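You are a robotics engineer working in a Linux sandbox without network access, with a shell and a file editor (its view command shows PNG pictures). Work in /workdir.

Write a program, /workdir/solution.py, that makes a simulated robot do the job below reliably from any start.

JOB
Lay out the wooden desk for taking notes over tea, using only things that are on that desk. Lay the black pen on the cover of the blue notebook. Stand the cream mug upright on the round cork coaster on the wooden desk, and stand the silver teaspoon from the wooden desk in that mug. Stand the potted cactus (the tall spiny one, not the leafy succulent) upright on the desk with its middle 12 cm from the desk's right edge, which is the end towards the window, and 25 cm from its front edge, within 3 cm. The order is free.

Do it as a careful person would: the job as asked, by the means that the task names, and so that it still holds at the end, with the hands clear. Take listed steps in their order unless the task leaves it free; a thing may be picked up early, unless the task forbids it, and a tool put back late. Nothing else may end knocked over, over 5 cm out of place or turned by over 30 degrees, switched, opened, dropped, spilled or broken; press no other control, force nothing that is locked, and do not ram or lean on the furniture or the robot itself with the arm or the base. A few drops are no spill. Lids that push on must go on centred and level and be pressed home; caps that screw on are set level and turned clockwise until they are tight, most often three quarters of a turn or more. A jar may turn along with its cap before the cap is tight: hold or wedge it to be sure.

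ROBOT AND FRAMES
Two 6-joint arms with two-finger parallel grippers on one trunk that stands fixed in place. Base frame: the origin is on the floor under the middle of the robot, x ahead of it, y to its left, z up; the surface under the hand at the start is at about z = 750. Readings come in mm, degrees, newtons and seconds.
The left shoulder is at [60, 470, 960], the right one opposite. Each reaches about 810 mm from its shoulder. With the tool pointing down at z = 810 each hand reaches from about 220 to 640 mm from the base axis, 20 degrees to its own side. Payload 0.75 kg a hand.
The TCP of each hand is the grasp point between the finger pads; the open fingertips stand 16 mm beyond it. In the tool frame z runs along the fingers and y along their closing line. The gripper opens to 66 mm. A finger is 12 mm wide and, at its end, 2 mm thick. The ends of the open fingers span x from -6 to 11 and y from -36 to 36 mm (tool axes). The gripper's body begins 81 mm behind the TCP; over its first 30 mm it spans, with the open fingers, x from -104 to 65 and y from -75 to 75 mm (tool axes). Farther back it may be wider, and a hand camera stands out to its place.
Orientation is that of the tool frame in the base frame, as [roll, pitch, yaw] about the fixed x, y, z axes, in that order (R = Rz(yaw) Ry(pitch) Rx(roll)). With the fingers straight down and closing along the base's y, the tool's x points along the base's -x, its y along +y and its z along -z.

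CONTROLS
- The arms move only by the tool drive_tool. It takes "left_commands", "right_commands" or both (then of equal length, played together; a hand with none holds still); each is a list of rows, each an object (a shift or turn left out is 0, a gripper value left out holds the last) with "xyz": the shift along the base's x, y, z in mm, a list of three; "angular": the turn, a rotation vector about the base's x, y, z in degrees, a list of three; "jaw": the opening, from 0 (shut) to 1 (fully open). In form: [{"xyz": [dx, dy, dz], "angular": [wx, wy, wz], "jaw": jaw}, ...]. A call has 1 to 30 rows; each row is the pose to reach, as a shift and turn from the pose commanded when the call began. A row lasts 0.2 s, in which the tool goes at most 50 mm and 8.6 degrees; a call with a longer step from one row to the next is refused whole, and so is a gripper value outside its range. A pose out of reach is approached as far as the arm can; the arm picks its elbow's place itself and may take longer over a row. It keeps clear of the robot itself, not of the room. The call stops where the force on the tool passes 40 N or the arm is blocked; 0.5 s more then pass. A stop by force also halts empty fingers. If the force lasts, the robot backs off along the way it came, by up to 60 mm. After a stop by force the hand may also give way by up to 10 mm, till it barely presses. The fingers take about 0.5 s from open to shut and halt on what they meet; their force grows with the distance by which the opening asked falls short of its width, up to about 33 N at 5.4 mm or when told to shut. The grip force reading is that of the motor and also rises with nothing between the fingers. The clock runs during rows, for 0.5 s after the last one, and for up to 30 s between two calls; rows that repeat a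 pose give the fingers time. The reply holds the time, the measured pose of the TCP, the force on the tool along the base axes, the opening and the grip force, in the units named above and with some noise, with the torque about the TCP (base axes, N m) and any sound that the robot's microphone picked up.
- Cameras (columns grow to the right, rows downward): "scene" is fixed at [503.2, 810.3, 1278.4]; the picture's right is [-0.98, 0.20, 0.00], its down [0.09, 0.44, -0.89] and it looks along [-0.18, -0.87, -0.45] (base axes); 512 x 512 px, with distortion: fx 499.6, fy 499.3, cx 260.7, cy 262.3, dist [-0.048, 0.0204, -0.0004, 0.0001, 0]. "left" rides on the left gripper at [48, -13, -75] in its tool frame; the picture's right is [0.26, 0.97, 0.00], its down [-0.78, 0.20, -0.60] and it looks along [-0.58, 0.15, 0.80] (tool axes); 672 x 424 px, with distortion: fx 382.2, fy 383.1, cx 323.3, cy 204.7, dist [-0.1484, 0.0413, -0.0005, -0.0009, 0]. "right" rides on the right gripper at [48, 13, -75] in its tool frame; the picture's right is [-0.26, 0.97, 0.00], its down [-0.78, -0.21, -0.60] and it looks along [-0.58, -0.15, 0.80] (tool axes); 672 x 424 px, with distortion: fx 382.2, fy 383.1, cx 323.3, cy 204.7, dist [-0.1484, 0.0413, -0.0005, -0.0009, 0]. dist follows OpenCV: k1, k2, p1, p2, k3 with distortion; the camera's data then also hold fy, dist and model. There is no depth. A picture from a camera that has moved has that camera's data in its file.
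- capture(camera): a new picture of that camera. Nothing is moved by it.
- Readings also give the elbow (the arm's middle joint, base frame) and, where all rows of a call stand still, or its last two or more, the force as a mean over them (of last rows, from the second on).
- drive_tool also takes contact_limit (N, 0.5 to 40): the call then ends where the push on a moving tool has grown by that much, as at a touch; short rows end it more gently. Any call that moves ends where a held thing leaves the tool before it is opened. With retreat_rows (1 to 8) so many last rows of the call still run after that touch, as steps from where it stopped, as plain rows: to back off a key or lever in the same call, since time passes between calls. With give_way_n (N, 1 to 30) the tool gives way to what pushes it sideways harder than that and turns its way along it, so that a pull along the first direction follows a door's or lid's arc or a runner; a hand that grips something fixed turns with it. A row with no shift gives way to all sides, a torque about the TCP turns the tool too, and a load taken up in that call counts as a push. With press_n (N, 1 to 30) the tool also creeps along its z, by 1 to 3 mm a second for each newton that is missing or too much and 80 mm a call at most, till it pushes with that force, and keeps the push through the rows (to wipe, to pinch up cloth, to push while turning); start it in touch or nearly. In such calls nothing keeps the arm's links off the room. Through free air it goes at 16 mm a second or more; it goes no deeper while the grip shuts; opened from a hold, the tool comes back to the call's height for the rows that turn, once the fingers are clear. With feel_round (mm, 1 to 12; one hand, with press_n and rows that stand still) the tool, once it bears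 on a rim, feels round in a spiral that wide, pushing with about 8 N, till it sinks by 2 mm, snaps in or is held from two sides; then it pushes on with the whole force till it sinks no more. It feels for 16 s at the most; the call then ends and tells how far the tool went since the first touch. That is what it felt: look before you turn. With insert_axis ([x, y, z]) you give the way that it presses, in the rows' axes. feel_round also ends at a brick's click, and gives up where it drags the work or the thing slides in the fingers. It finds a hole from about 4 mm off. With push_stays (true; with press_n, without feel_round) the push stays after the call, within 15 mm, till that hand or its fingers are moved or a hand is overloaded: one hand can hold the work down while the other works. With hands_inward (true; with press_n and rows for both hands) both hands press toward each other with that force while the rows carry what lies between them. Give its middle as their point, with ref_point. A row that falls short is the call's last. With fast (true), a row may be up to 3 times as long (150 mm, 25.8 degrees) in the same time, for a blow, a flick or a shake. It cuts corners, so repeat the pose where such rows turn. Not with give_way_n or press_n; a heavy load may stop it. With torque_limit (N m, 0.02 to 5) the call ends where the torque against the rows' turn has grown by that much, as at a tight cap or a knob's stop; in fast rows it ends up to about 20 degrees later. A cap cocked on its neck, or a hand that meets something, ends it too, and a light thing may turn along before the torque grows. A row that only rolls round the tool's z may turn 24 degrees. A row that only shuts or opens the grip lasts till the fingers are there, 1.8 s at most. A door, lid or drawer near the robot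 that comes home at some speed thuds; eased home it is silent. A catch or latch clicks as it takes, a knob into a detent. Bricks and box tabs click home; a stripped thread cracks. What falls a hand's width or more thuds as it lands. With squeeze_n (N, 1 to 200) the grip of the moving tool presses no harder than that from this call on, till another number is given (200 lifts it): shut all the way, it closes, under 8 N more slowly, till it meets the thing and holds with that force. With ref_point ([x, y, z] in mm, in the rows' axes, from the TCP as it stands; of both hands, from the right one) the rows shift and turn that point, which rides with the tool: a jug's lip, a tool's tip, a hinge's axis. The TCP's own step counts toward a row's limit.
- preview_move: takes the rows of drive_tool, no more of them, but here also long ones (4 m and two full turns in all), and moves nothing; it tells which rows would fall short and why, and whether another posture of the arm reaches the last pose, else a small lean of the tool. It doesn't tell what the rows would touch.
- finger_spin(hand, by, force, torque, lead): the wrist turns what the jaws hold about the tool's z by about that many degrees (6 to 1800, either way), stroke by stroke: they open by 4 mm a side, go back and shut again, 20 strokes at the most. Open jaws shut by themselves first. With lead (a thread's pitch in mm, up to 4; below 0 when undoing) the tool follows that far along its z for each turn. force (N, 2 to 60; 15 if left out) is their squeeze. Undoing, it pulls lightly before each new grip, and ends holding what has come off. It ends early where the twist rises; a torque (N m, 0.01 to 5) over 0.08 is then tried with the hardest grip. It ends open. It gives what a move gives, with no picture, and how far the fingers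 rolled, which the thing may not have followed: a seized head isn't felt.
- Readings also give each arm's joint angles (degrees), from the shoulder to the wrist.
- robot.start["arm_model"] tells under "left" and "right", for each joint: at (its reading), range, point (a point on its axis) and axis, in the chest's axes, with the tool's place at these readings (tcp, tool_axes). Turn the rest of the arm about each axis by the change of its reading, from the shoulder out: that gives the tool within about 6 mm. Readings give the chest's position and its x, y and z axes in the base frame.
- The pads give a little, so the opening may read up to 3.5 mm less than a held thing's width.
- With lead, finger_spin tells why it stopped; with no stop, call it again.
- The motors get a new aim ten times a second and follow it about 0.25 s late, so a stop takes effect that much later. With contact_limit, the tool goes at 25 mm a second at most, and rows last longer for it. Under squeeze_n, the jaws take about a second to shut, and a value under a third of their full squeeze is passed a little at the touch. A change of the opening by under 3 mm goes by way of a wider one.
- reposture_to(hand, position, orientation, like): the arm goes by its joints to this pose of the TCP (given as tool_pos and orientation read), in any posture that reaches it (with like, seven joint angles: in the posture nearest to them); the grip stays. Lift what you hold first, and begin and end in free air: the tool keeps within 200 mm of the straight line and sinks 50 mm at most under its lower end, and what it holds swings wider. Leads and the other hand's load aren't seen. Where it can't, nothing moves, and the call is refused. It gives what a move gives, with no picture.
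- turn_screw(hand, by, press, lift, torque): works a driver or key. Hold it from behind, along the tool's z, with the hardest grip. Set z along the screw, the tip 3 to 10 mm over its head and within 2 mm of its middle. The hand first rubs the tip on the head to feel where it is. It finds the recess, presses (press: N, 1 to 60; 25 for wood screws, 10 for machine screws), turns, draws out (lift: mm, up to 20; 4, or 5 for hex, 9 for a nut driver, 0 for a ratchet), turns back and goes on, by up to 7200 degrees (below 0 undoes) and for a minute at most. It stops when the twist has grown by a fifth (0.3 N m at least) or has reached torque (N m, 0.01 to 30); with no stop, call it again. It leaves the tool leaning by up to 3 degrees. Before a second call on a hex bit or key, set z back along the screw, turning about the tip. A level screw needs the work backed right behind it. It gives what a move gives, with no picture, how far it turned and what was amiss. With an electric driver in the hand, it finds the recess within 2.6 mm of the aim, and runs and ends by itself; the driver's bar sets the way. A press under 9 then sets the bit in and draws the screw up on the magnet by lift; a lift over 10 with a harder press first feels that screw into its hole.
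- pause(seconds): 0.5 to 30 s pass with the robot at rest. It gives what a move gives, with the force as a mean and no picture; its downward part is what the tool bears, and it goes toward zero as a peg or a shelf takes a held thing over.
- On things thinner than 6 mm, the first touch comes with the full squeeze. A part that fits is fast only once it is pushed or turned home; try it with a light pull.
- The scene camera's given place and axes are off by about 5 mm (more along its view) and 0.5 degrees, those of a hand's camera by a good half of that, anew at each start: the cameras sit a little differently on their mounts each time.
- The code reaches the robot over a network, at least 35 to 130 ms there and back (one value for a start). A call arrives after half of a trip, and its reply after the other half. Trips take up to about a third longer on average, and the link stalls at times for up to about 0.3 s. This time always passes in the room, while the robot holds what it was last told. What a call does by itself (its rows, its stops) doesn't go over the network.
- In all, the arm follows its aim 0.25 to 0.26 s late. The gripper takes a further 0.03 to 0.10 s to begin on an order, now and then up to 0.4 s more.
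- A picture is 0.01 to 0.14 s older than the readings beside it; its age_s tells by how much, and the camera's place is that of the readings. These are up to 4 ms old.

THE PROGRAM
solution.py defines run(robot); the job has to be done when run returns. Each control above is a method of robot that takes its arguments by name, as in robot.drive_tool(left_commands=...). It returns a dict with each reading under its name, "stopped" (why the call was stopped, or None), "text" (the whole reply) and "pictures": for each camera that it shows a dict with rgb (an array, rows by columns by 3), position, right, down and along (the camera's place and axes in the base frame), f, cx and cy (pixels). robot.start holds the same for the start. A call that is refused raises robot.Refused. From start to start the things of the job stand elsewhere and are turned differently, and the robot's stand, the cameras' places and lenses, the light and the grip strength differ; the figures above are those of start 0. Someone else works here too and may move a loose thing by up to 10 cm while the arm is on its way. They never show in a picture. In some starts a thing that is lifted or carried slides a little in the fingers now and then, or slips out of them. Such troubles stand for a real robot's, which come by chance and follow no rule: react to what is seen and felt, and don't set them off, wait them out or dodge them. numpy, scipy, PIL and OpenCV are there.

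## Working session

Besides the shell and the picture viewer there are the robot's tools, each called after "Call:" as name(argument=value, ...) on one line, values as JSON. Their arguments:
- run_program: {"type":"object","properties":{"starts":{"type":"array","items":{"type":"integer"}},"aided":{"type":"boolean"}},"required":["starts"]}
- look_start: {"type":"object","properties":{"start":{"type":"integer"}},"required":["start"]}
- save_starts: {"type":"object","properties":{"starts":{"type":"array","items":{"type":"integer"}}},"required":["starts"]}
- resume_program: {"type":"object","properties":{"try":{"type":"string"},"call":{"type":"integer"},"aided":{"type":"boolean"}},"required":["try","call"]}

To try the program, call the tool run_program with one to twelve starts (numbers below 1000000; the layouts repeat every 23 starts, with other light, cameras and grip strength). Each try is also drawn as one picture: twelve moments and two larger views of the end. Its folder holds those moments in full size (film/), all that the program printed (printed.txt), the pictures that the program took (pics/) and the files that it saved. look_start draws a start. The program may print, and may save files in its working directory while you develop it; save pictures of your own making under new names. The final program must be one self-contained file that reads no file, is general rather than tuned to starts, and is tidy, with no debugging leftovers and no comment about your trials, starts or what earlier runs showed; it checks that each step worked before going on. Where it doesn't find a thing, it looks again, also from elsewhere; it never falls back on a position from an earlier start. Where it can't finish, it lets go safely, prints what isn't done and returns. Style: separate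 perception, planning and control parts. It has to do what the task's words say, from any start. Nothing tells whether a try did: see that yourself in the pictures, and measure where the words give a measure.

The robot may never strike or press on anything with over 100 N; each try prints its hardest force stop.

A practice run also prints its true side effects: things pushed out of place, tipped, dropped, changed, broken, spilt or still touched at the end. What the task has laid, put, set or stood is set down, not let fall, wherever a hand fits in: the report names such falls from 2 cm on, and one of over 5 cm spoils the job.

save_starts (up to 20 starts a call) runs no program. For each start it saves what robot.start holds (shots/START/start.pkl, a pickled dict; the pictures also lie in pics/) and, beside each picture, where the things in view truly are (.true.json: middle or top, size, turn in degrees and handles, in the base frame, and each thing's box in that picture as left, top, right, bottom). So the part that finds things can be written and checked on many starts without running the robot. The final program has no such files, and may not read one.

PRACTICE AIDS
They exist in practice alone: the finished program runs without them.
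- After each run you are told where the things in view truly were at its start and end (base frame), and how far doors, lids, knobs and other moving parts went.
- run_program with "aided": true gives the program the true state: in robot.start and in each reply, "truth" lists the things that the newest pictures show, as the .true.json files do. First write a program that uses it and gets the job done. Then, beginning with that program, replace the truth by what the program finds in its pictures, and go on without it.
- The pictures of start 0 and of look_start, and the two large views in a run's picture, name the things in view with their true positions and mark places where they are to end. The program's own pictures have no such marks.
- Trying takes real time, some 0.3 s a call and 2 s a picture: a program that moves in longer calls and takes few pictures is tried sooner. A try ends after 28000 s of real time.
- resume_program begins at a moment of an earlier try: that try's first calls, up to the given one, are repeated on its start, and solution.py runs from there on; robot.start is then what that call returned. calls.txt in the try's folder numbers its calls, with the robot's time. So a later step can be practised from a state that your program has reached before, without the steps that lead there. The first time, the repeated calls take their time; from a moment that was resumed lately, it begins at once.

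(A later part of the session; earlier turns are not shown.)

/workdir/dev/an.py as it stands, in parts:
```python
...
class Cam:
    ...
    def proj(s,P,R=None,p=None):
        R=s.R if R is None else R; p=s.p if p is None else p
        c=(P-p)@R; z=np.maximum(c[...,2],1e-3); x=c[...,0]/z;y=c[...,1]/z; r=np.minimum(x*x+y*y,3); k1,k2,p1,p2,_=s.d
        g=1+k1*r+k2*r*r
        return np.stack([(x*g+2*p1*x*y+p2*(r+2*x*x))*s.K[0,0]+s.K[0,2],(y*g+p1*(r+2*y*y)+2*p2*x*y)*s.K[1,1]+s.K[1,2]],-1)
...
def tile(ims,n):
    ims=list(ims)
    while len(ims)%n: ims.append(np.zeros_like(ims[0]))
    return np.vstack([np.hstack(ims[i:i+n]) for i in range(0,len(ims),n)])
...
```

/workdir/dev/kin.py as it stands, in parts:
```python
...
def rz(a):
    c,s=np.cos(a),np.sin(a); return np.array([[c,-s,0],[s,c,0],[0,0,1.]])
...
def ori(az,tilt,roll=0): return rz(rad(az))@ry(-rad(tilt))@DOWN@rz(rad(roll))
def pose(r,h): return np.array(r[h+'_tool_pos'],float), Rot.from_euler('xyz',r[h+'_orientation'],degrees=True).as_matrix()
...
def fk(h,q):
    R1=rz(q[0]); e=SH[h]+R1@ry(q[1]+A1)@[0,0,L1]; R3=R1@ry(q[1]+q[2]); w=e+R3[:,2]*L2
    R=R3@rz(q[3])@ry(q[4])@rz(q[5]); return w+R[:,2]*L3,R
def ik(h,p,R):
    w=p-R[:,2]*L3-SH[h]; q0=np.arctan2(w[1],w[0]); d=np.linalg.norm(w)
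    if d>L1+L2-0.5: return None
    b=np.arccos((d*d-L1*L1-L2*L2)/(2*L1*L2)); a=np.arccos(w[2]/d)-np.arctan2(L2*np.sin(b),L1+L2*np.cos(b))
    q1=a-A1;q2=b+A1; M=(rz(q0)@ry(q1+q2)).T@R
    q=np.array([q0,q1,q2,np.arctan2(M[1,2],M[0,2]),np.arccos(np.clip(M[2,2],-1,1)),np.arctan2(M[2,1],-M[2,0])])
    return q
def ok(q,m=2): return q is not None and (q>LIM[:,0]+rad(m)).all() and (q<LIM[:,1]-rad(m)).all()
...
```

```bash
cd /workdir; cat > dev/probe3.py <<'EOF'
def run(robot):
    st={'r':robot.start}; log=[]; steps=[]
    cmd={}
    def cap(c):
        r=robot.capture(camera=c)
        log.append((c,{k:v for k,v in st['r'].items() if k!='pictures'},dict(r)))
    def goq(h,q,jaw=None):
        assert ok(q,1),(h,q)
        q0=cmd[h]; n=1
        while True:
            P=[fk(h,q0+(q-q0)*i/n) for i in range(n+1)]
            if all(np.linalg.norm(a[0]-b[0])<35 and Rot.from_matrix(a[1]@b[1].T).magnitude()<rad(8) for a,b in zip(P,P[1:])): break
            n+=1
        for s in range(0,n,20):
            rows=[dict(xyz=(p-P[s][0]).tolist(),angular=Rot.from_matrix(R@P[s][1].T).as_rotvec(degrees=True).tolist()) for p,R in P[s+1:s+21]]
            if jaw is not None: rows[0]['jaw']=jaw
            r=robot.drive_tool(**{h+'_commands':rows}); st['r']=r
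            if r['stopped'] or 'reach' in r['text']: print(r['text'])
        cmd[h]=q
    def go(h,p,R,tag=None,jaw=None):
        goq(h,ik(h,np.array(p,float),R),jaw)
        if tag: steps.append((tag,h,np.array(p,float),R,{k:v for k,v in st['r'].items() if k!='pictures'}))
    home={}
    for h,s in (('left',1),('right',-1)):
        p,R=np.array([330,s*400,1060.]),ori(-s*15,-25)
        st['r']=robot.reposture_to(hand=h,position=p.tolist(),orientation=Rot.from_matrix(R).as_euler('xyz',degrees=True).tolist())
        cmd[h]=ik(h,p,R); home[h]=cmd[h].copy()
    # gripper seen by the other hand
    go('left',(400,130,930),ori(-90,50))
    for roll in (0,45,90,-90):
        go('right',(420,-150,860),ori(0,0,roll)); cap('left')
        if roll in (0,90): cap('scene')
    go('right',(420,-150,860),ori(0,0,-90),jaw=0); cap('left')
    go('right',(420,-150,1000),ori(0,0,-90),jaw=1)
    goq('left',home['left'])
    # spoon from the side, shelf, cactus, mug
    go('right',(330,-290,880),ori(70,35)); go('right',(280,-290,790),ori(70,40)); cap('right')
    go('right',(400,-290,900),ori(40,20)); go('right',(400,-290,860),ori(150,15)); cap('right')
    go('right',(400,-290,1050),ori(150,0)); cap('right')
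    go('right',(450,-290,1050),ori(30,35)); cap('right')
    go('right',(560,-204,815),ori(28,45)); cap('right')
    u=np.array([np.cos(rad(28)),np.sin(rad(28)),0]); v=np.array([-u[1],u[0],0]); z=np.array([0,0,1.])
    p=np.array([560,-204,815.]); R=ori(28,45)
    for i in range(4): go('right',p,R,'0')
    for name,d,s,n in (('lat',v,1,7),('z',z,3,9),('rad',-u,2,8)):
        for sg in (1,-1):
            for i in range(n): p=p+sg*s*d; go('right',p,R,name)
    p=np.array([480,-240,830.]); R=ori(28,0); go('right',p,R,'down')
    p[2]=790; go('right',p,R,'down')
    for i in range(14):
        p[2]-=2.5; go('right',p,R,'down')
        if st['r']['stopped']: break
    for i in range(10):
        p[2]+=4; go('right',p,R,'up')
    go('right',(450,-240,900),R)
    go('left',(450,190,900),ori(-38,35)); cap('left')
    go('left',(480,260,830),ori(-70,45)); cap('left')
    go('left',(400,200,1050),ori(-20,35)); cap('left')
    pickle.dump((log,steps),open('log.pkl','wb'))
EOF
cat dev/kin.py dev/probe3.py > solution.py
```

```text
(no output)
```

Call:
run_program(starts=[46], aided=true)

```text
start 46: the program crashed; ended at 43 s after 28 calls; force stops 0; side effects: none; picture: runs/006_start46/film.png
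truly, at the start (base frame, mm): potted cactus middle [656.0, -153.0, 811.0], turned 116.0 degrees; desk window end top [370.0, -130.0, 750.0], turned -90.0 degrees; pen middle [334.0, -8.0, 755.0], turned -121.0 degrees; notebook middle [352.0, 212.0, 756.0], turned 26.0 degrees; mug middle [554.0, 120.0, 797.0], turned -6.0 degrees; teaspoon middle [305.0, -199.0, 757.0], turned 152.0 degrees; coaster middle [480.0, -23.0, 753.0], turned 160.0 degrees
truly, at the end (base frame, mm): potted cactus middle [656.0, -153.0, 811.0], turned 116.0 degrees; desk window end top [370.0, -130.0, 750.0], turned -90.0 degrees; pen middle [334.0, -8.0, 755.0], turned -121.0 degrees; notebook middle [352.0, 212.0, 756.0], turned 26.0 degrees; mug middle [554.0, 120.0, 797.0], turned -6.0 degrees; coaster top [480.0, -23.0, 756.0], turned 160.0 degrees; teaspoon middle [305.0, -199.0, 757.0], turned 152.0 degrees; night mode button middle [725.0, -89.0, 888.0], slid to -0.0 (shut 0.0, open 1.0); monitor power button middle [725.0, -89.0, 865.0], slid to -0.0 (shut 0.0, open 1.0); coaster middle [480.0, -23.0, 753.0], turned 160.0 degrees; mouse battery cover middle [668.0, 348.0, 778.0], turned -102.0 degrees
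truly, parts that move: night mode button slides from 0 (shut) to 1 (open) mm: -0 at the start, -0 to -0 on the way, -0 at the end; monitor power button slides from 0 (shut) to 1 (open) mm: -0 at the start, -0 to -0 on the way, -0 at the end; menu mouse button slides from 0 (shut) to 1 (open) mm: -0 at the start, -0 to -0 on the way, -0 at the end; scroll wheel turns from 0 (shut) to 360 (open) degrees: -0 at the start, -0 to -0 on the way, -0 at the end; main mouse button slides from 0 (shut) to 1 (open) mm: -0 at the start, -0 to -0 on the way, -0 at the end
Traceback (most recent call last):
  File "solution.py", line 69, in run
    go('right',(560,-204,815),ori(28,45)); cap('right')
    ~~^^^^^^^^^^^^^^^^^^^^^^^^^^^^^^^^^^^
  File "solution.py", line 49, in go
    goq(h,ik(h,np.array(p,float),R),jaw)
    ~~~^^^^^^^^^^^^^^^^^^^^^^^^^^^^^^^^^
  File "solution.py", line 36, in goq
    assert ok(q,1),(h,q)
           ~~^^^^^
AssertionError: ('right', array([ 0.48899392,  0.6005834 ,  1.78192254, -3.13348307,  0.02631229,
        3.13369924]))
```

```bash
cd /workdir; cat > /tmp/a.py <<'EOF'
import sys,glob; sys.path.insert(0,'/workdir/dev')
from an import *
np.set_printoptions(suppress=True,linewidth=200,precision=1,floatmode='fixed',sign=' ')
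log,steps=pickle.load(open(sorted(glob.glob('runs/*46/log.pkl'))[-1],'rb'))
B=rz(rad(28)); 
for tag,h,p,R,r in steps:
    o=np.array([560,-204,815.]) if tag not in('down','up') else np.array([480,-240,750.])
    pm,Rm=pose(r,h); print(tag,(p-o)@B,(pm-o)@B,np.degrees(ik(h,pm,Rm)-ik(h,p,R))[[0,1,2,4]],(np.array(r[h+'_force'])@B).round().astype(int))
cv2.imwrite('view/a.png',tile([(255*(np.array(r['pictures'][c]['rgb'])[:,:,::-1]/255)**.6).astype(np.uint8) for c,s,r in log if c!='scene'][:12],3))
EOF
python3 /tmp/a.py
```

```text
Traceback (most recent call last):
  File "/tmp/a.py", line 6, in <module>
    for tag,h,p,R,r in steps:
        ^^^^^^^^^^^
ValueError: not enough values to unpack (expected 5, got 4)
```

View /workdir/view/a.png

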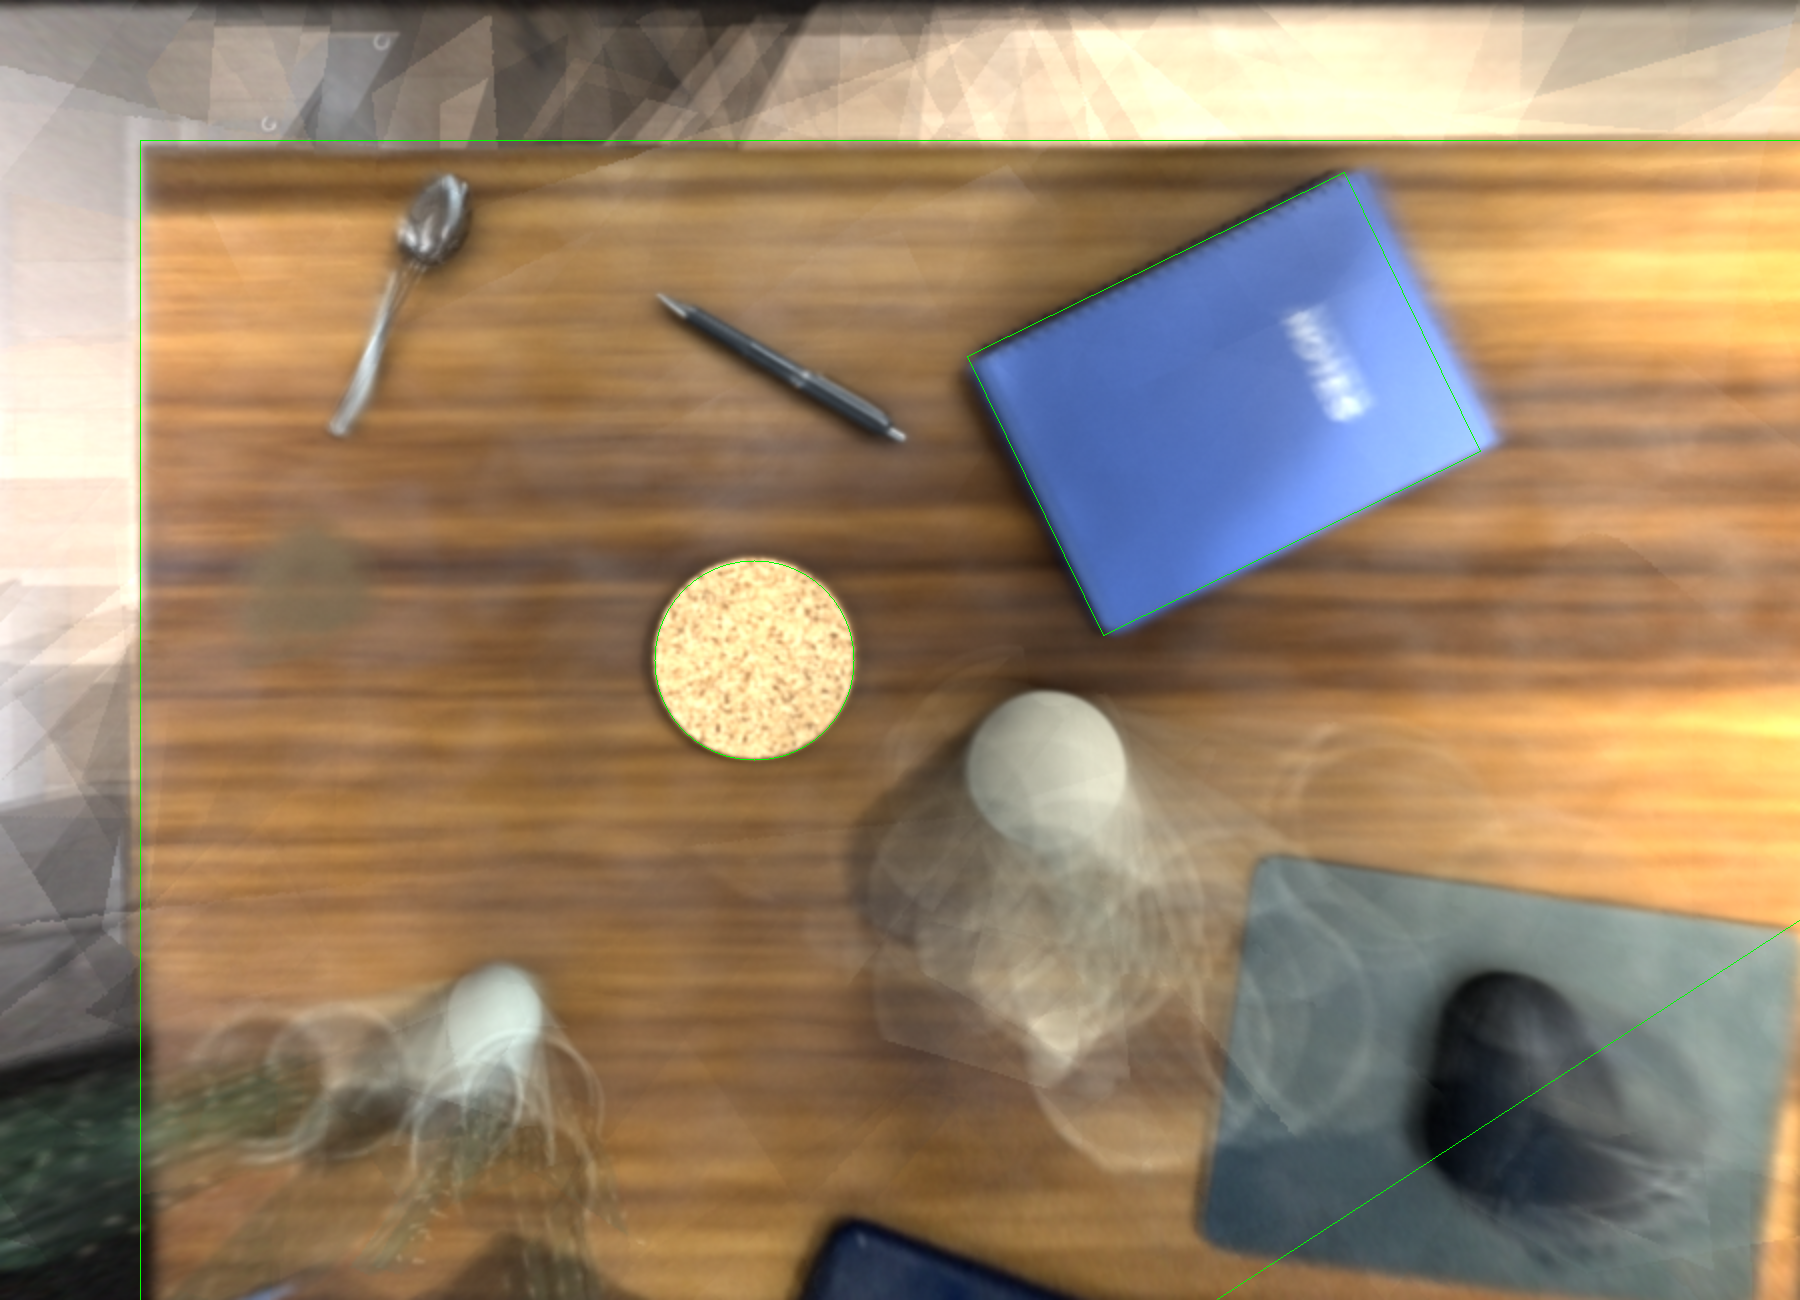

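```bash
cd /workdir; sed -i 's/ori(28,45)/ori(28,30)/g; s/ori(-70,45)/ori(-75,35)/' dev/probe3.py; cat dev/kin.py dev/probe3.py > solution.py; cd dev; python3 -c "
from kin import *
for h,p,R in (('left',(450,190,900),ori(-38,35)),('left',(480,260,830),ori(-75,35)),('left',(400,200,1050),ori(-20,35)),('right',(560,-204,815),ori(28,30))): print(np.degrees(ik(h,np.array(p),R)).round())"
```

```text
[-35.  12. 114.  -5.  19.   8.]
[-14.  26. 108. -52.  40. 100.]
[-45.  -5. 105.  18.  49. -33.]
[28. 36. 90. -0. 23.  0.]
```

Call:
run_program(starts=[46], aided=true)

```text
start 46: the program ran to its end; ended at 114 s after 115 calls; force stops 0; side effects: none; picture: runs/007_start46/film.png
truly, at the start (base frame, mm): potted cactus middle [656.0, -153.0, 811.0], turned 116.0 degrees; desk window end top [370.0, -130.0, 750.0], turned -90.0 degrees; pen middle [334.0, -8.0, 755.0], turned -121.0 degrees; notebook middle [352.0, 212.0, 756.0], turned 26.0 degrees; mug middle [554.0, 120.0, 797.0], turned -6.0 degrees; teaspoon middle [305.0, -199.0, 757.0], turned 152.0 degrees; coaster middle [480.0, -23.0, 753.0], turned 160.0 degrees
truly, at the end (base frame, mm): potted cactus middle [656.0, -153.0, 811.0], turned 116.0 degrees; desk window end top [370.0, -130.0, 750.0], turned -90.0 degrees; pen middle [334.0, -8.0, 755.0], turned -121.0 degrees; notebook middle [352.0, 212.0, 756.0], turned 26.0 degrees; mug middle [554.0, 120.0, 797.0], turned -6.0 degrees; teaspoon middle [305.0, -199.0, 757.0], turned 152.0 degrees; coaster middle [480.0, -23.0, 753.0], turned 160.0 degrees; night mode button middle [725.0, -89.0, 888.0], slid to -0.0 (shut 0.0, open 1.0); monitor power button middle [725.0, -89.0, 865.0], slid to -0.0 (shut 0.0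, open 1.0); mouse battery cover middle [668.0, 348.0, 778.0], turned -102.0 degrees; computer mouse middle [691.0, 343.0, 764.0], turned -102.0 degrees; menu mouse button middle [717.0, 322.0, 777.0], slid to -0.0 (shut 0.0, open 1.0); scroll wheel middle [722.0, 336.0, 778.0], turned to -0.0 degrees (shut 0.0, open 360.0); main mouse button middle [723.0, 350.0, 778.0], slid to -0.0 (shut 0.0, open 1.0); mouse mat middle [701.0, 351.0, 751.0], turned -99.0 degrees
truly, parts that move: night mode button slides from 0 (shut) to 1 (open) mm: -0 at the start, -0 to -0 on the way, -0 at the end; monitor power button slides from 0 (shut) to 1 (open) mm: -0 at the start, -0 to -0 on the way, -0 at the end; menu mouse button slides from 0 (shut) to 1 (open) mm: -0 at the start, -0 to -0 on the way, -0 at the end; scroll wheel turns from 0 (shut) to 360 (open) degrees: -0 at the start, -0 to -0 on the way, -0 at the end; main mouse button slides from 0 (shut) to 1 (open) mm: -0 at the start, -0 to -0 on the way, -0 at the end
```

```bash
cd /workdir; python3 /tmp/a.py
```

```text
0 [ 0.0  0.0  0.0] [-9.0 -1.3 -9.1] [-0.2  0.1  1.4  0.0] [-16  -1   5]
0 [ 0.0  0.0  0.0] [-8.8 -1.3 -9.0] [-0.2  0.1  1.3  0.1] [-14   0   4]
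0 [ 0.0  0.0  0.0] [-8.5 -1.4 -8.9] [-0.2  0.1  1.3  0.1] [-14   0   5]
0 [ 0.0  0.0  0.0] [-8.4 -1.2 -8.9] [-0.2  0.2  1.2  0.1] [-12   0   3]
lat [ 0.0  1.0  0.0] [-7.3 -1.0 -8.7] [-0.3  0.3  1.0  0.1] [-17   0   4]
lat [ 0.0  2.0  0.0] [-5.5  0.2 -7.8] [-0.3  0.4  0.6  0.2] [-18  -1   3]
lat [ 0.0  3.0  0.0] [-5.6  0.6 -8.6] [-0.4  0.5  0.7  0.1] [-18   0   4]
lat [ 0.0  4.0  0.0] [-5.2  1.7 -8.6] [-0.4  0.5  0.6  0.1] [-14  -1   3]
lat [ 0.0  5.0  0.0] [-5.2  3.4 -8.3] [-0.3  0.5  0.6  0.2] [-8  0  3]
lat [ 0.0  6.0  0.0] [-4.8  4.5 -8.4] [-0.2  0.6  0.4  0.2] [-13  -1   3]
lat [ 0.0  7.0  0.0] [-4.8  5.7 -8.6] [-0.2  0.6  0.4  0.2] [-12  -1   2]
lat [ 0.0  6.0  0.0] [-4.6  5.8 -8.6] [-0.1  0.6  0.4  0.2] [-6  1  3]
lat [ 0.0  5.0  0.0] [-4.6  5.8 -8.7] [ 0.1  0.6  0.4  0.2] [-6  1  2]
lat [ 0.0  4.0  0.0] [-4.6  5.8 -8.7] [ 0.2  0.6  0.4  0.2] [-9  1  3]
lat [ 0.0  3.0  0.0] [-4.5  4.3 -8.5] [ 0.1  0.6  0.4  0.2] [-4  1  3]
lat [ 0.0  2.0  0.0] [-4.8  3.2 -8.6] [ 0.1  0.6  0.4  0.2] [-5  0  2]
lat [ 0.0  1.0  0.0] [-4.7  2.8 -8.6] [ 0.1  0.6  0.4  0.2] [-1  1  3]
lat [ 0.0  0.0  0.0] [-4.6  1.3 -8.7] [ 0.1  0.6  0.4  0.2] [-5  0  4]
z [ 0.0  0.0  3.0] [-4.9  1.0 -8.8] [ 0.1  1.0  0.4 -0.1] [-2  1  0]
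z [ 0.0  0.0  6.0] [-6.1  1.1 -9.7] [ 0.1  1.3  0.4  0.0] [-4  0 -2]
z [ 0.0  0.0  9.0] [ -7.1   0.4 -10.0] [ 0.0  1.6  0.6 -0.2] [-4  0 -4]
z [  0.0   0.0  12.0] [ -8.5   0.4 -10.4] [-0.0  1.9  0.6 -0.0] [-9  1 -4]
z [  0.0   0.0  15.0] [ -9.2   0.5 -10.8] [-0.0  2.3  0.5  0.1] [-7  1 -7]
z [  0.0   0.0  18.0] [-10.1   0.6 -10.5] [-0.0  2.5  0.6  0.1] [-5  0 -8]
z [  0.0   0.0  21.0] [-10.5   0.5  -9.9] [-0.0  2.8  0.6  0.0] [ -1   0 -10]
z [  0.0   0.0  24.0] [-10.7   0.6  -7.5] [-0.0  2.8  0.7 -0.1] [ -2  -1 -10]
z [  0.0   0.0  27.0] [-10.2   0.6  -3.9] [-0.0  2.8  0.5  0.2] [-2 -1 -9]
z [  0.0   0.0  24.0] [-9.8  0.5 -3.4] [-0.0  2.5  0.4  0.5] [ 1  0 -5]
z [  0.0   0.0  21.0] [-7.6  0.5 -2.4] [-0.0  2.2  0.2  0.4] [10  0 -4]
z [  0.0   0.0  18.0] [-6.4  0.3 -1.7] [-0.0  1.9  0.1  0.4] [ 8  0 -2]
z [  0.0   0.0  15.0] [-5.9  0.3 -1.3] [-0.0  1.5  0.1  0.6] [-2  1  0]
z [  0.0   0.0  12.0] [-4.3  0.4 -0.3] [ 0.0  1.2 -0.0  0.6] [ 0  1  2]
z [ 0.0  0.0  9.0] [-3.4  0.1  0.2] [-0.0  0.8 -0.1  0.7] [-4  0  4]
z [ 0.0  0.0  6.0] [-2.1  0.2  0.7] [-0.0  0.5 -0.2  0.7] [-3  0  5]
z [ 0.0  0.0  3.0] [-1.1  0.3 -0.4] [-0.0  0.4 -0.2  0.4] [ 3 -1  6]
z [ 0.0  0.0  0.0] [-1.3  0.1 -3.1] [-0.0  0.3 -0.1  0.4] [ 3  1  6]
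rad [-2.0  0.0  0.0] [-3.9  0.1 -6.6] [-0.0  0.7 -0.2  0.5] [ 7  1  4]
rad [-4.0  0.0  0.0] [ -7.5   0.0 -10.2] [-0.0  1.0 -0.1  0.5] [ 9  0  2]
rad [-6.0  0.0  0.0] [ -9.0   0.0 -11.8] [-0.0  1.3 -0.3  0.5] [ 11   1   1]
rad [-8.0  0.0  0.0] [-11.8  -0.1 -14.7] [-0.0  1.6 -0.3  0.5] [12 -1 -1]
rad [-10.0   0.0   0.0] [-15.6   0.0 -18.4] [-0.0  1.9 -0.1  0.4] [14  1 -3]
rad [-12.0   0.0   0.0] [-18.5   0.2 -21.1] [ 0.0  2.2 -0.1  0.4] [17 -1 -6]
rad [-14.0   0.0   0.0] [-21.1   0.1 -23.5] [-0.0  2.5 -0.1  0.4] [18 -1 -7]
rad [-16.0   0.0   0.0] [-24.2  -0.0 -25.2] [-0.0  2.6 -0.0  0.5] [19  1 -7]
rad [-14.0   0.0   0.0] [-24.3   0.0 -25.0] [-0.0  2.3  0.6  0.2] [ 0  0 -8]
rad [-12.0   0.0   0.0] [-21.7   0.2 -22.5] [ 0.0  1.9  0.6  0.1] [-7  0 -5]
rad [-10.0   0.0   0.0] [-19.5   0.2 -20.2] [ 0.0  1.6  0.7  0.1] [-9 -1 -5]
rad [-8.0  0.0  0.0] [-15.7   0.2 -16.3] [-0.0  1.3  0.6  0.2] [-11  -1  -2]
rad [-6.0  0.0  0.0] [-11.9   0.3 -12.7] [-0.0  1.0  0.5  0.1] [-14   0   0]
rad [-4.0  0.0  0.0] [-10.0   0.3 -10.8] [-0.0  0.7  0.6  0.0] [-16  -1   1]
rad [-2.0  0.0  0.0] [-8.5  0.3 -9.3] [-0.0  0.4  0.9  0.0] [-16   0   2]
rad [ 0.0  0.0  0.0] [-6.4  0.6 -7.0] [ 0.0  0.1  1.0 -0.0] [-18   0   3]
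down [  0.0   0.0  80.0] [-10.8  -0.8  54.1] [-0.1  2.4  1.3 -0.9] [-3 -1 -9]
down [  0.0   0.0  40.0] [-1.4 -0.6 38.3] [-0.1  0.1  0.3 -0.1] [ 3  1  5]
down [  0.0   0.0  37.5] [-1.3 -0.8 36.0] [-0.1  0.0  0.3 -0.2] [ 5  0  6]
down [  0.0   0.0  35.0] [-1.7 -0.6 33.5] [-0.1  0.0  0.3 -0.1] [ 3  0  7]
down [  0.0   0.0  32.5] [-1.9 -0.4 31.5] [-0.1 -0.0  0.3  0.0] [ 1  1  5]
down [  0.0   0.0  30.0] [-1.5 -0.9 28.7] [-0.1  0.0  0.3 -0.1] [ 4  2  5]
down [  0.0   0.0  27.5] [-2.8 -0.9 25.5] [-0.1  0.1  0.3  0.1] [-3 -1  5]
down [  0.0   0.0  25.0] [-1.4 -0.6 24.2] [-0.1 -0.0  0.2 -0.0] [ 4  0  6]
down [  0.0   0.0  22.5] [-1.8 -0.8 21.1] [-0.1 -0.0  0.3 -0.1] [ 4  0  5]
down [  0.0   0.0  20.0] [-2.3 -0.8 18.4] [-0.1  0.0  0.3  0.1] [-2 -1  6]
down [  0.0   0.0  17.5] [-1.9 -0.7 15.7] [-0.1  0.0  0.4 -0.2] [ 2  0  6]
down [  0.0   0.0  15.0] [-1.9 -0.7 15.6] [-0.1 -0.2  0.4  0.1] [-7  1 11]
down [  0.0   0.0  12.5] [-1.7 -0.8 15.5] [-0.1 -0.6  0.4  0.3] [-4 -1 13]
down [  0.0   0.0  10.0] [-1.5 -0.8 15.4] [-0.1 -0.8  0.3  0.6] [-8  0 19]
down [ 0.0  0.0  7.5] [-1.4 -1.2 15.6] [-0.1 -1.2  0.4  0.8] [-12   0  20]
down [ 0.0  0.0  5.0] [-1.3 -1.2 15.5] [-0.1 -1.5  0.4  1.1] [-14   0  24]
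up [ 0.0  0.0  9.0] [-1.2 -1.2 15.5] [-0.1 -1.0  0.4  0.6] [-14   0  21]
up [  0.0   0.0  13.0] [-1.3 -1.1 15.6] [-0.1 -0.5  0.4  0.1] [-12   1  14]
up [  0.0   0.0  17.0] [-1.5 -1.1 15.7] [-0.1 -0.0  0.4 -0.2] [-8  0  9]
up [  0.0   0.0  21.0] [-1.9 -1.0 15.8] [-0.1  0.4  0.4 -0.6] [-4  0  4]
up [  0.0   0.0  25.0] [-2.6 -0.8 15.6] [-0.1  1.0  0.3 -0.8] [ 0  0 -3]
up [  0.0   0.0  29.0] [-5.3 -0.7 16.0] [-0.0  1.4  0.4 -0.4] [-2  0 -3]
up [  0.0   0.0  33.0] [-7.2 -0.7 15.9] [-0.0  1.8  0.4 -0.5] [ 1  1 -5]
up [  0.0   0.0  37.0] [-8.3 -0.7 16.1] [-0.0  2.3  0.4 -0.5] [ 8  0 -8]
up [  0.0   0.0  41.0] [-9.9 -0.9 16.7] [-0.1  2.7  0.5 -0.6] [ 2  0 -8]
up [  0.0   0.0  45.0] [-10.8  -0.6  20.1] [-0.0  2.7  0.6 -0.4] [-1  0 -8]
```

View /workdir/view/a.png

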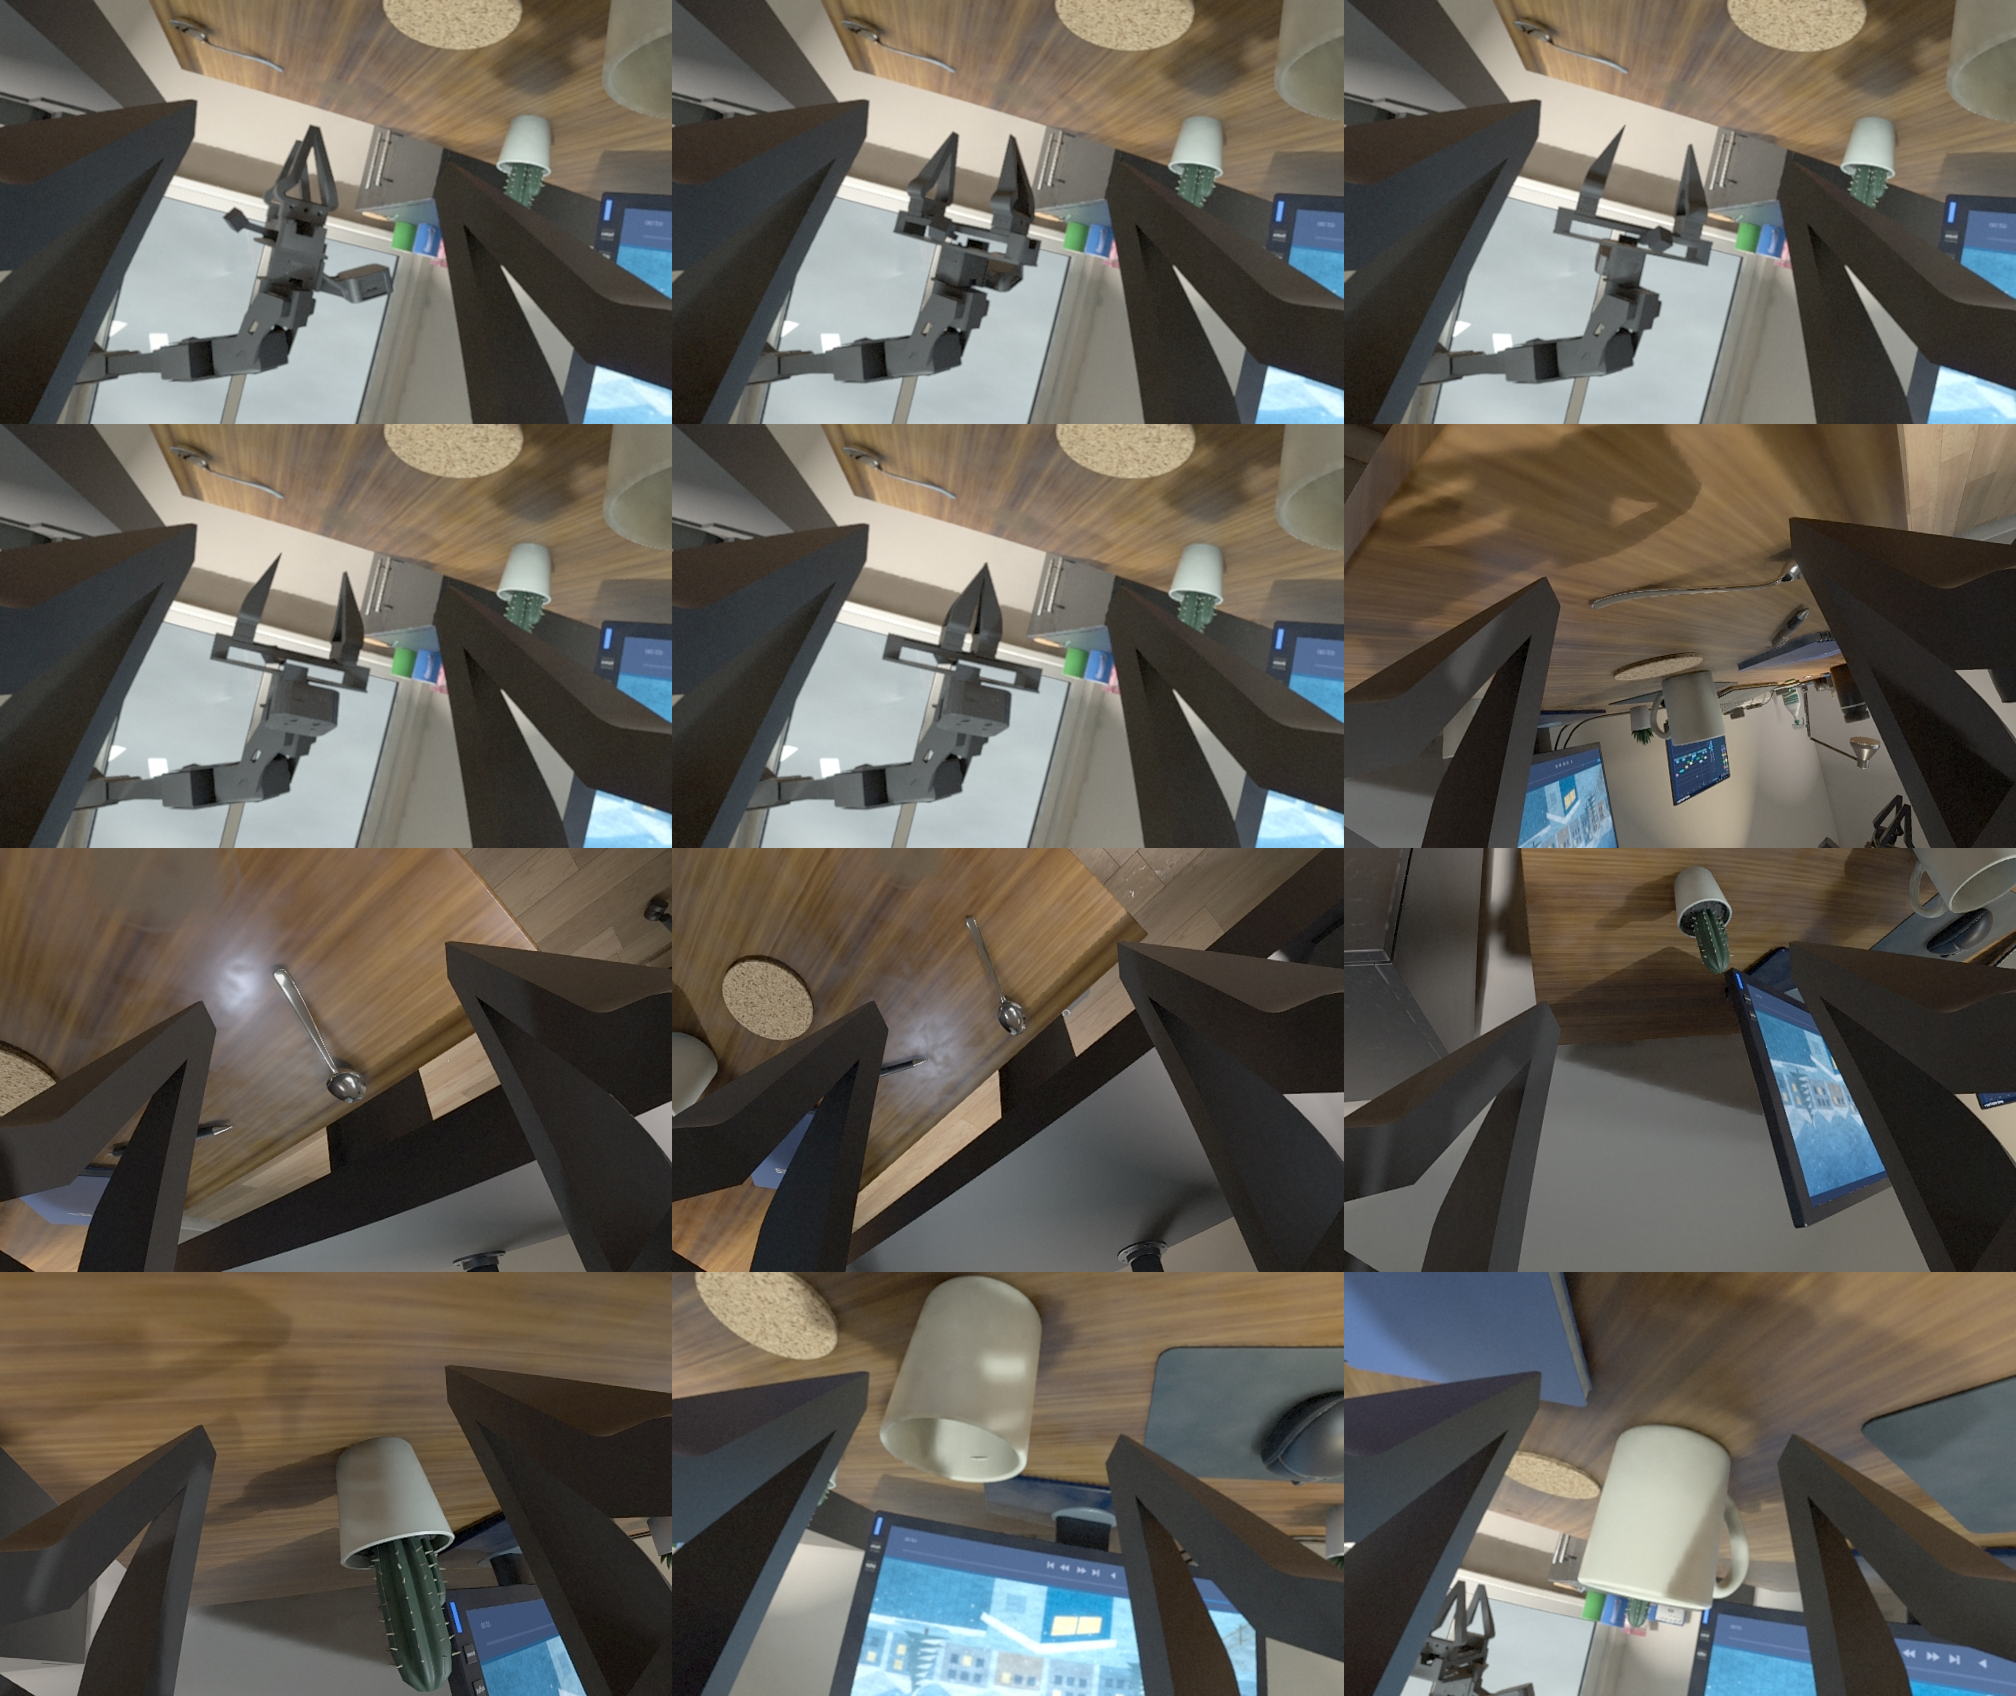

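```bash
cd /workdir; cat > dev/meas.py <<'EOF'
import sys,glob; sys.path.insert(0,'/workdir/dev')
from an import *
CAL={'left':np.array([0.14,-0.15,0.05,0.30,1.38,-2.32,0.53,0.83,3.37,-0.04,-0.03,-0.04]),'right':np.array([-0.13,-0.43,0.33,1.15,0.19,3.88,-0.17,0.26,-0.67,0.31,0.20,0.01])}
def tool(s,h): return fk(h,ik(h,*pose(s,h))+rad(CAL[h][:6]))
def cal(h,s,r):
    c=Cam(r['pictures'][h]); p,R=pose(s,h); mp,mR=R.T@(c.p-p),R.T@c.R; a=CAL[h]
    p,R=tool(s,h); c.p=p+R@(mp+a[6:9]); c.R=R@Rot.from_rotvec(rad(a[9:12])).as_matrix()@mR; return c
log,steps=pickle.load(open('runs/007_start46/log.pkl','rb')); log=[l for l in log if l[0]!='scene']
C=[cal(*l) for l in log]
def plane(c,o,u,v,ur,vr,sc,step):
    a=np.arange(ur[0],ur[1],1/sc); b=np.arange(vr[1],vr[0],-1/sc)
    P=np.array(o)+a[None,:,None]*np.array(u)+b[:,None,None]*np.array(v); uv=c.proj(P).astype(np.float32)
    im=cv2.remap(c.rgb,uv[...,0],uv[...,1],cv2.INTER_CUBIC)[:,:,::-1]; im=(255*(im/255)**.6).astype(np.uint8).copy(); g=im.copy()
    for x in range(ur[0],ur[1],step): cv2.line(g,(int((x-ur[0])*sc),0),(int((x-ur[0])*sc),9999),(0,255,255) if x else (0,0,255),1)
    for y in range(vr[0],vr[1],step): cv2.line(g,(0,int((vr[1]-y)*sc)),(9999,int((vr[1]-y)*sc)),(0,255,255) if y else (0,0,255),1)
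    im=cv2.addWeighted(im,.7,g,.3,0)
    for x in range(ur[0],ur[1],step*2): cv2.putText(im,str(x),(int((x-ur[0])*sc),12),0,.4,(0,255,0),1)
    for y in range(vr[0],vr[1],step*2): cv2.putText(im,str(y),(0,int((vr[1]-y)*sc)),0,.4,(0,255,0),1)
    return im
def pad(ims,n):
    h=max(i.shape[0] for i in ims);w=max(i.shape[1] for i in ims)
    return tile([np.pad(i,((0,h-i.shape[0]),(0,w-i.shape[1]),(0,0))) for i in ims],n)
if __name__=='__main__':
    p,R=tool(log[0][1],'right'); a=plane(C[0],p,R[:,0],-R[:,2],(-140,100),(-40,260),2.5,10)
    p,R=tool(log[2][1],'right'); b=plane(C[2],p,R[:,1],-R[:,2],(-120,120),(-40,260),2.5,10)
    p,R=tool(log[4][1],'right'); c=plane(C[4],p,R[:,1],-R[:,2],(-120,120),(-40,260),2.5,10)
    def side(c,o): d=np.array(o)-c.p; u=np.array([-d[1],d[0],0]); return u/np.linalg.norm(u)
    Z=[0,0,1.]
    o=[654,-152,750]; d=plane(C[9],o,side(C[9],o),Z,(-60,60),(-20,130),5,5)
    o=[534,123,750]; e=plane(C[5],o,rz(rad(-6))[:,0],Z,(-40,80),(-20,130),5,5)
    o=[302,-197,750]; f=np.vstack([plane(C[5],o,rz(rad(152))[:,0],Z,(-75,75),(-20,40),4,5),plane(C[0],o,rz(rad(152))[:,0],Z,(-75,75),(-20,40),4,5),plane(C[6],np.array(o)+[0,0,8],rz(rad(152))[:,0],rz(rad(152))[:,1],(-75,75),(-30,30),4,5)])
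    cv2.imwrite('view/a.png',pad([a,b,c,d,e,f],3))
EOF
python3 dev/meas.py
```

```text
(no output)
```

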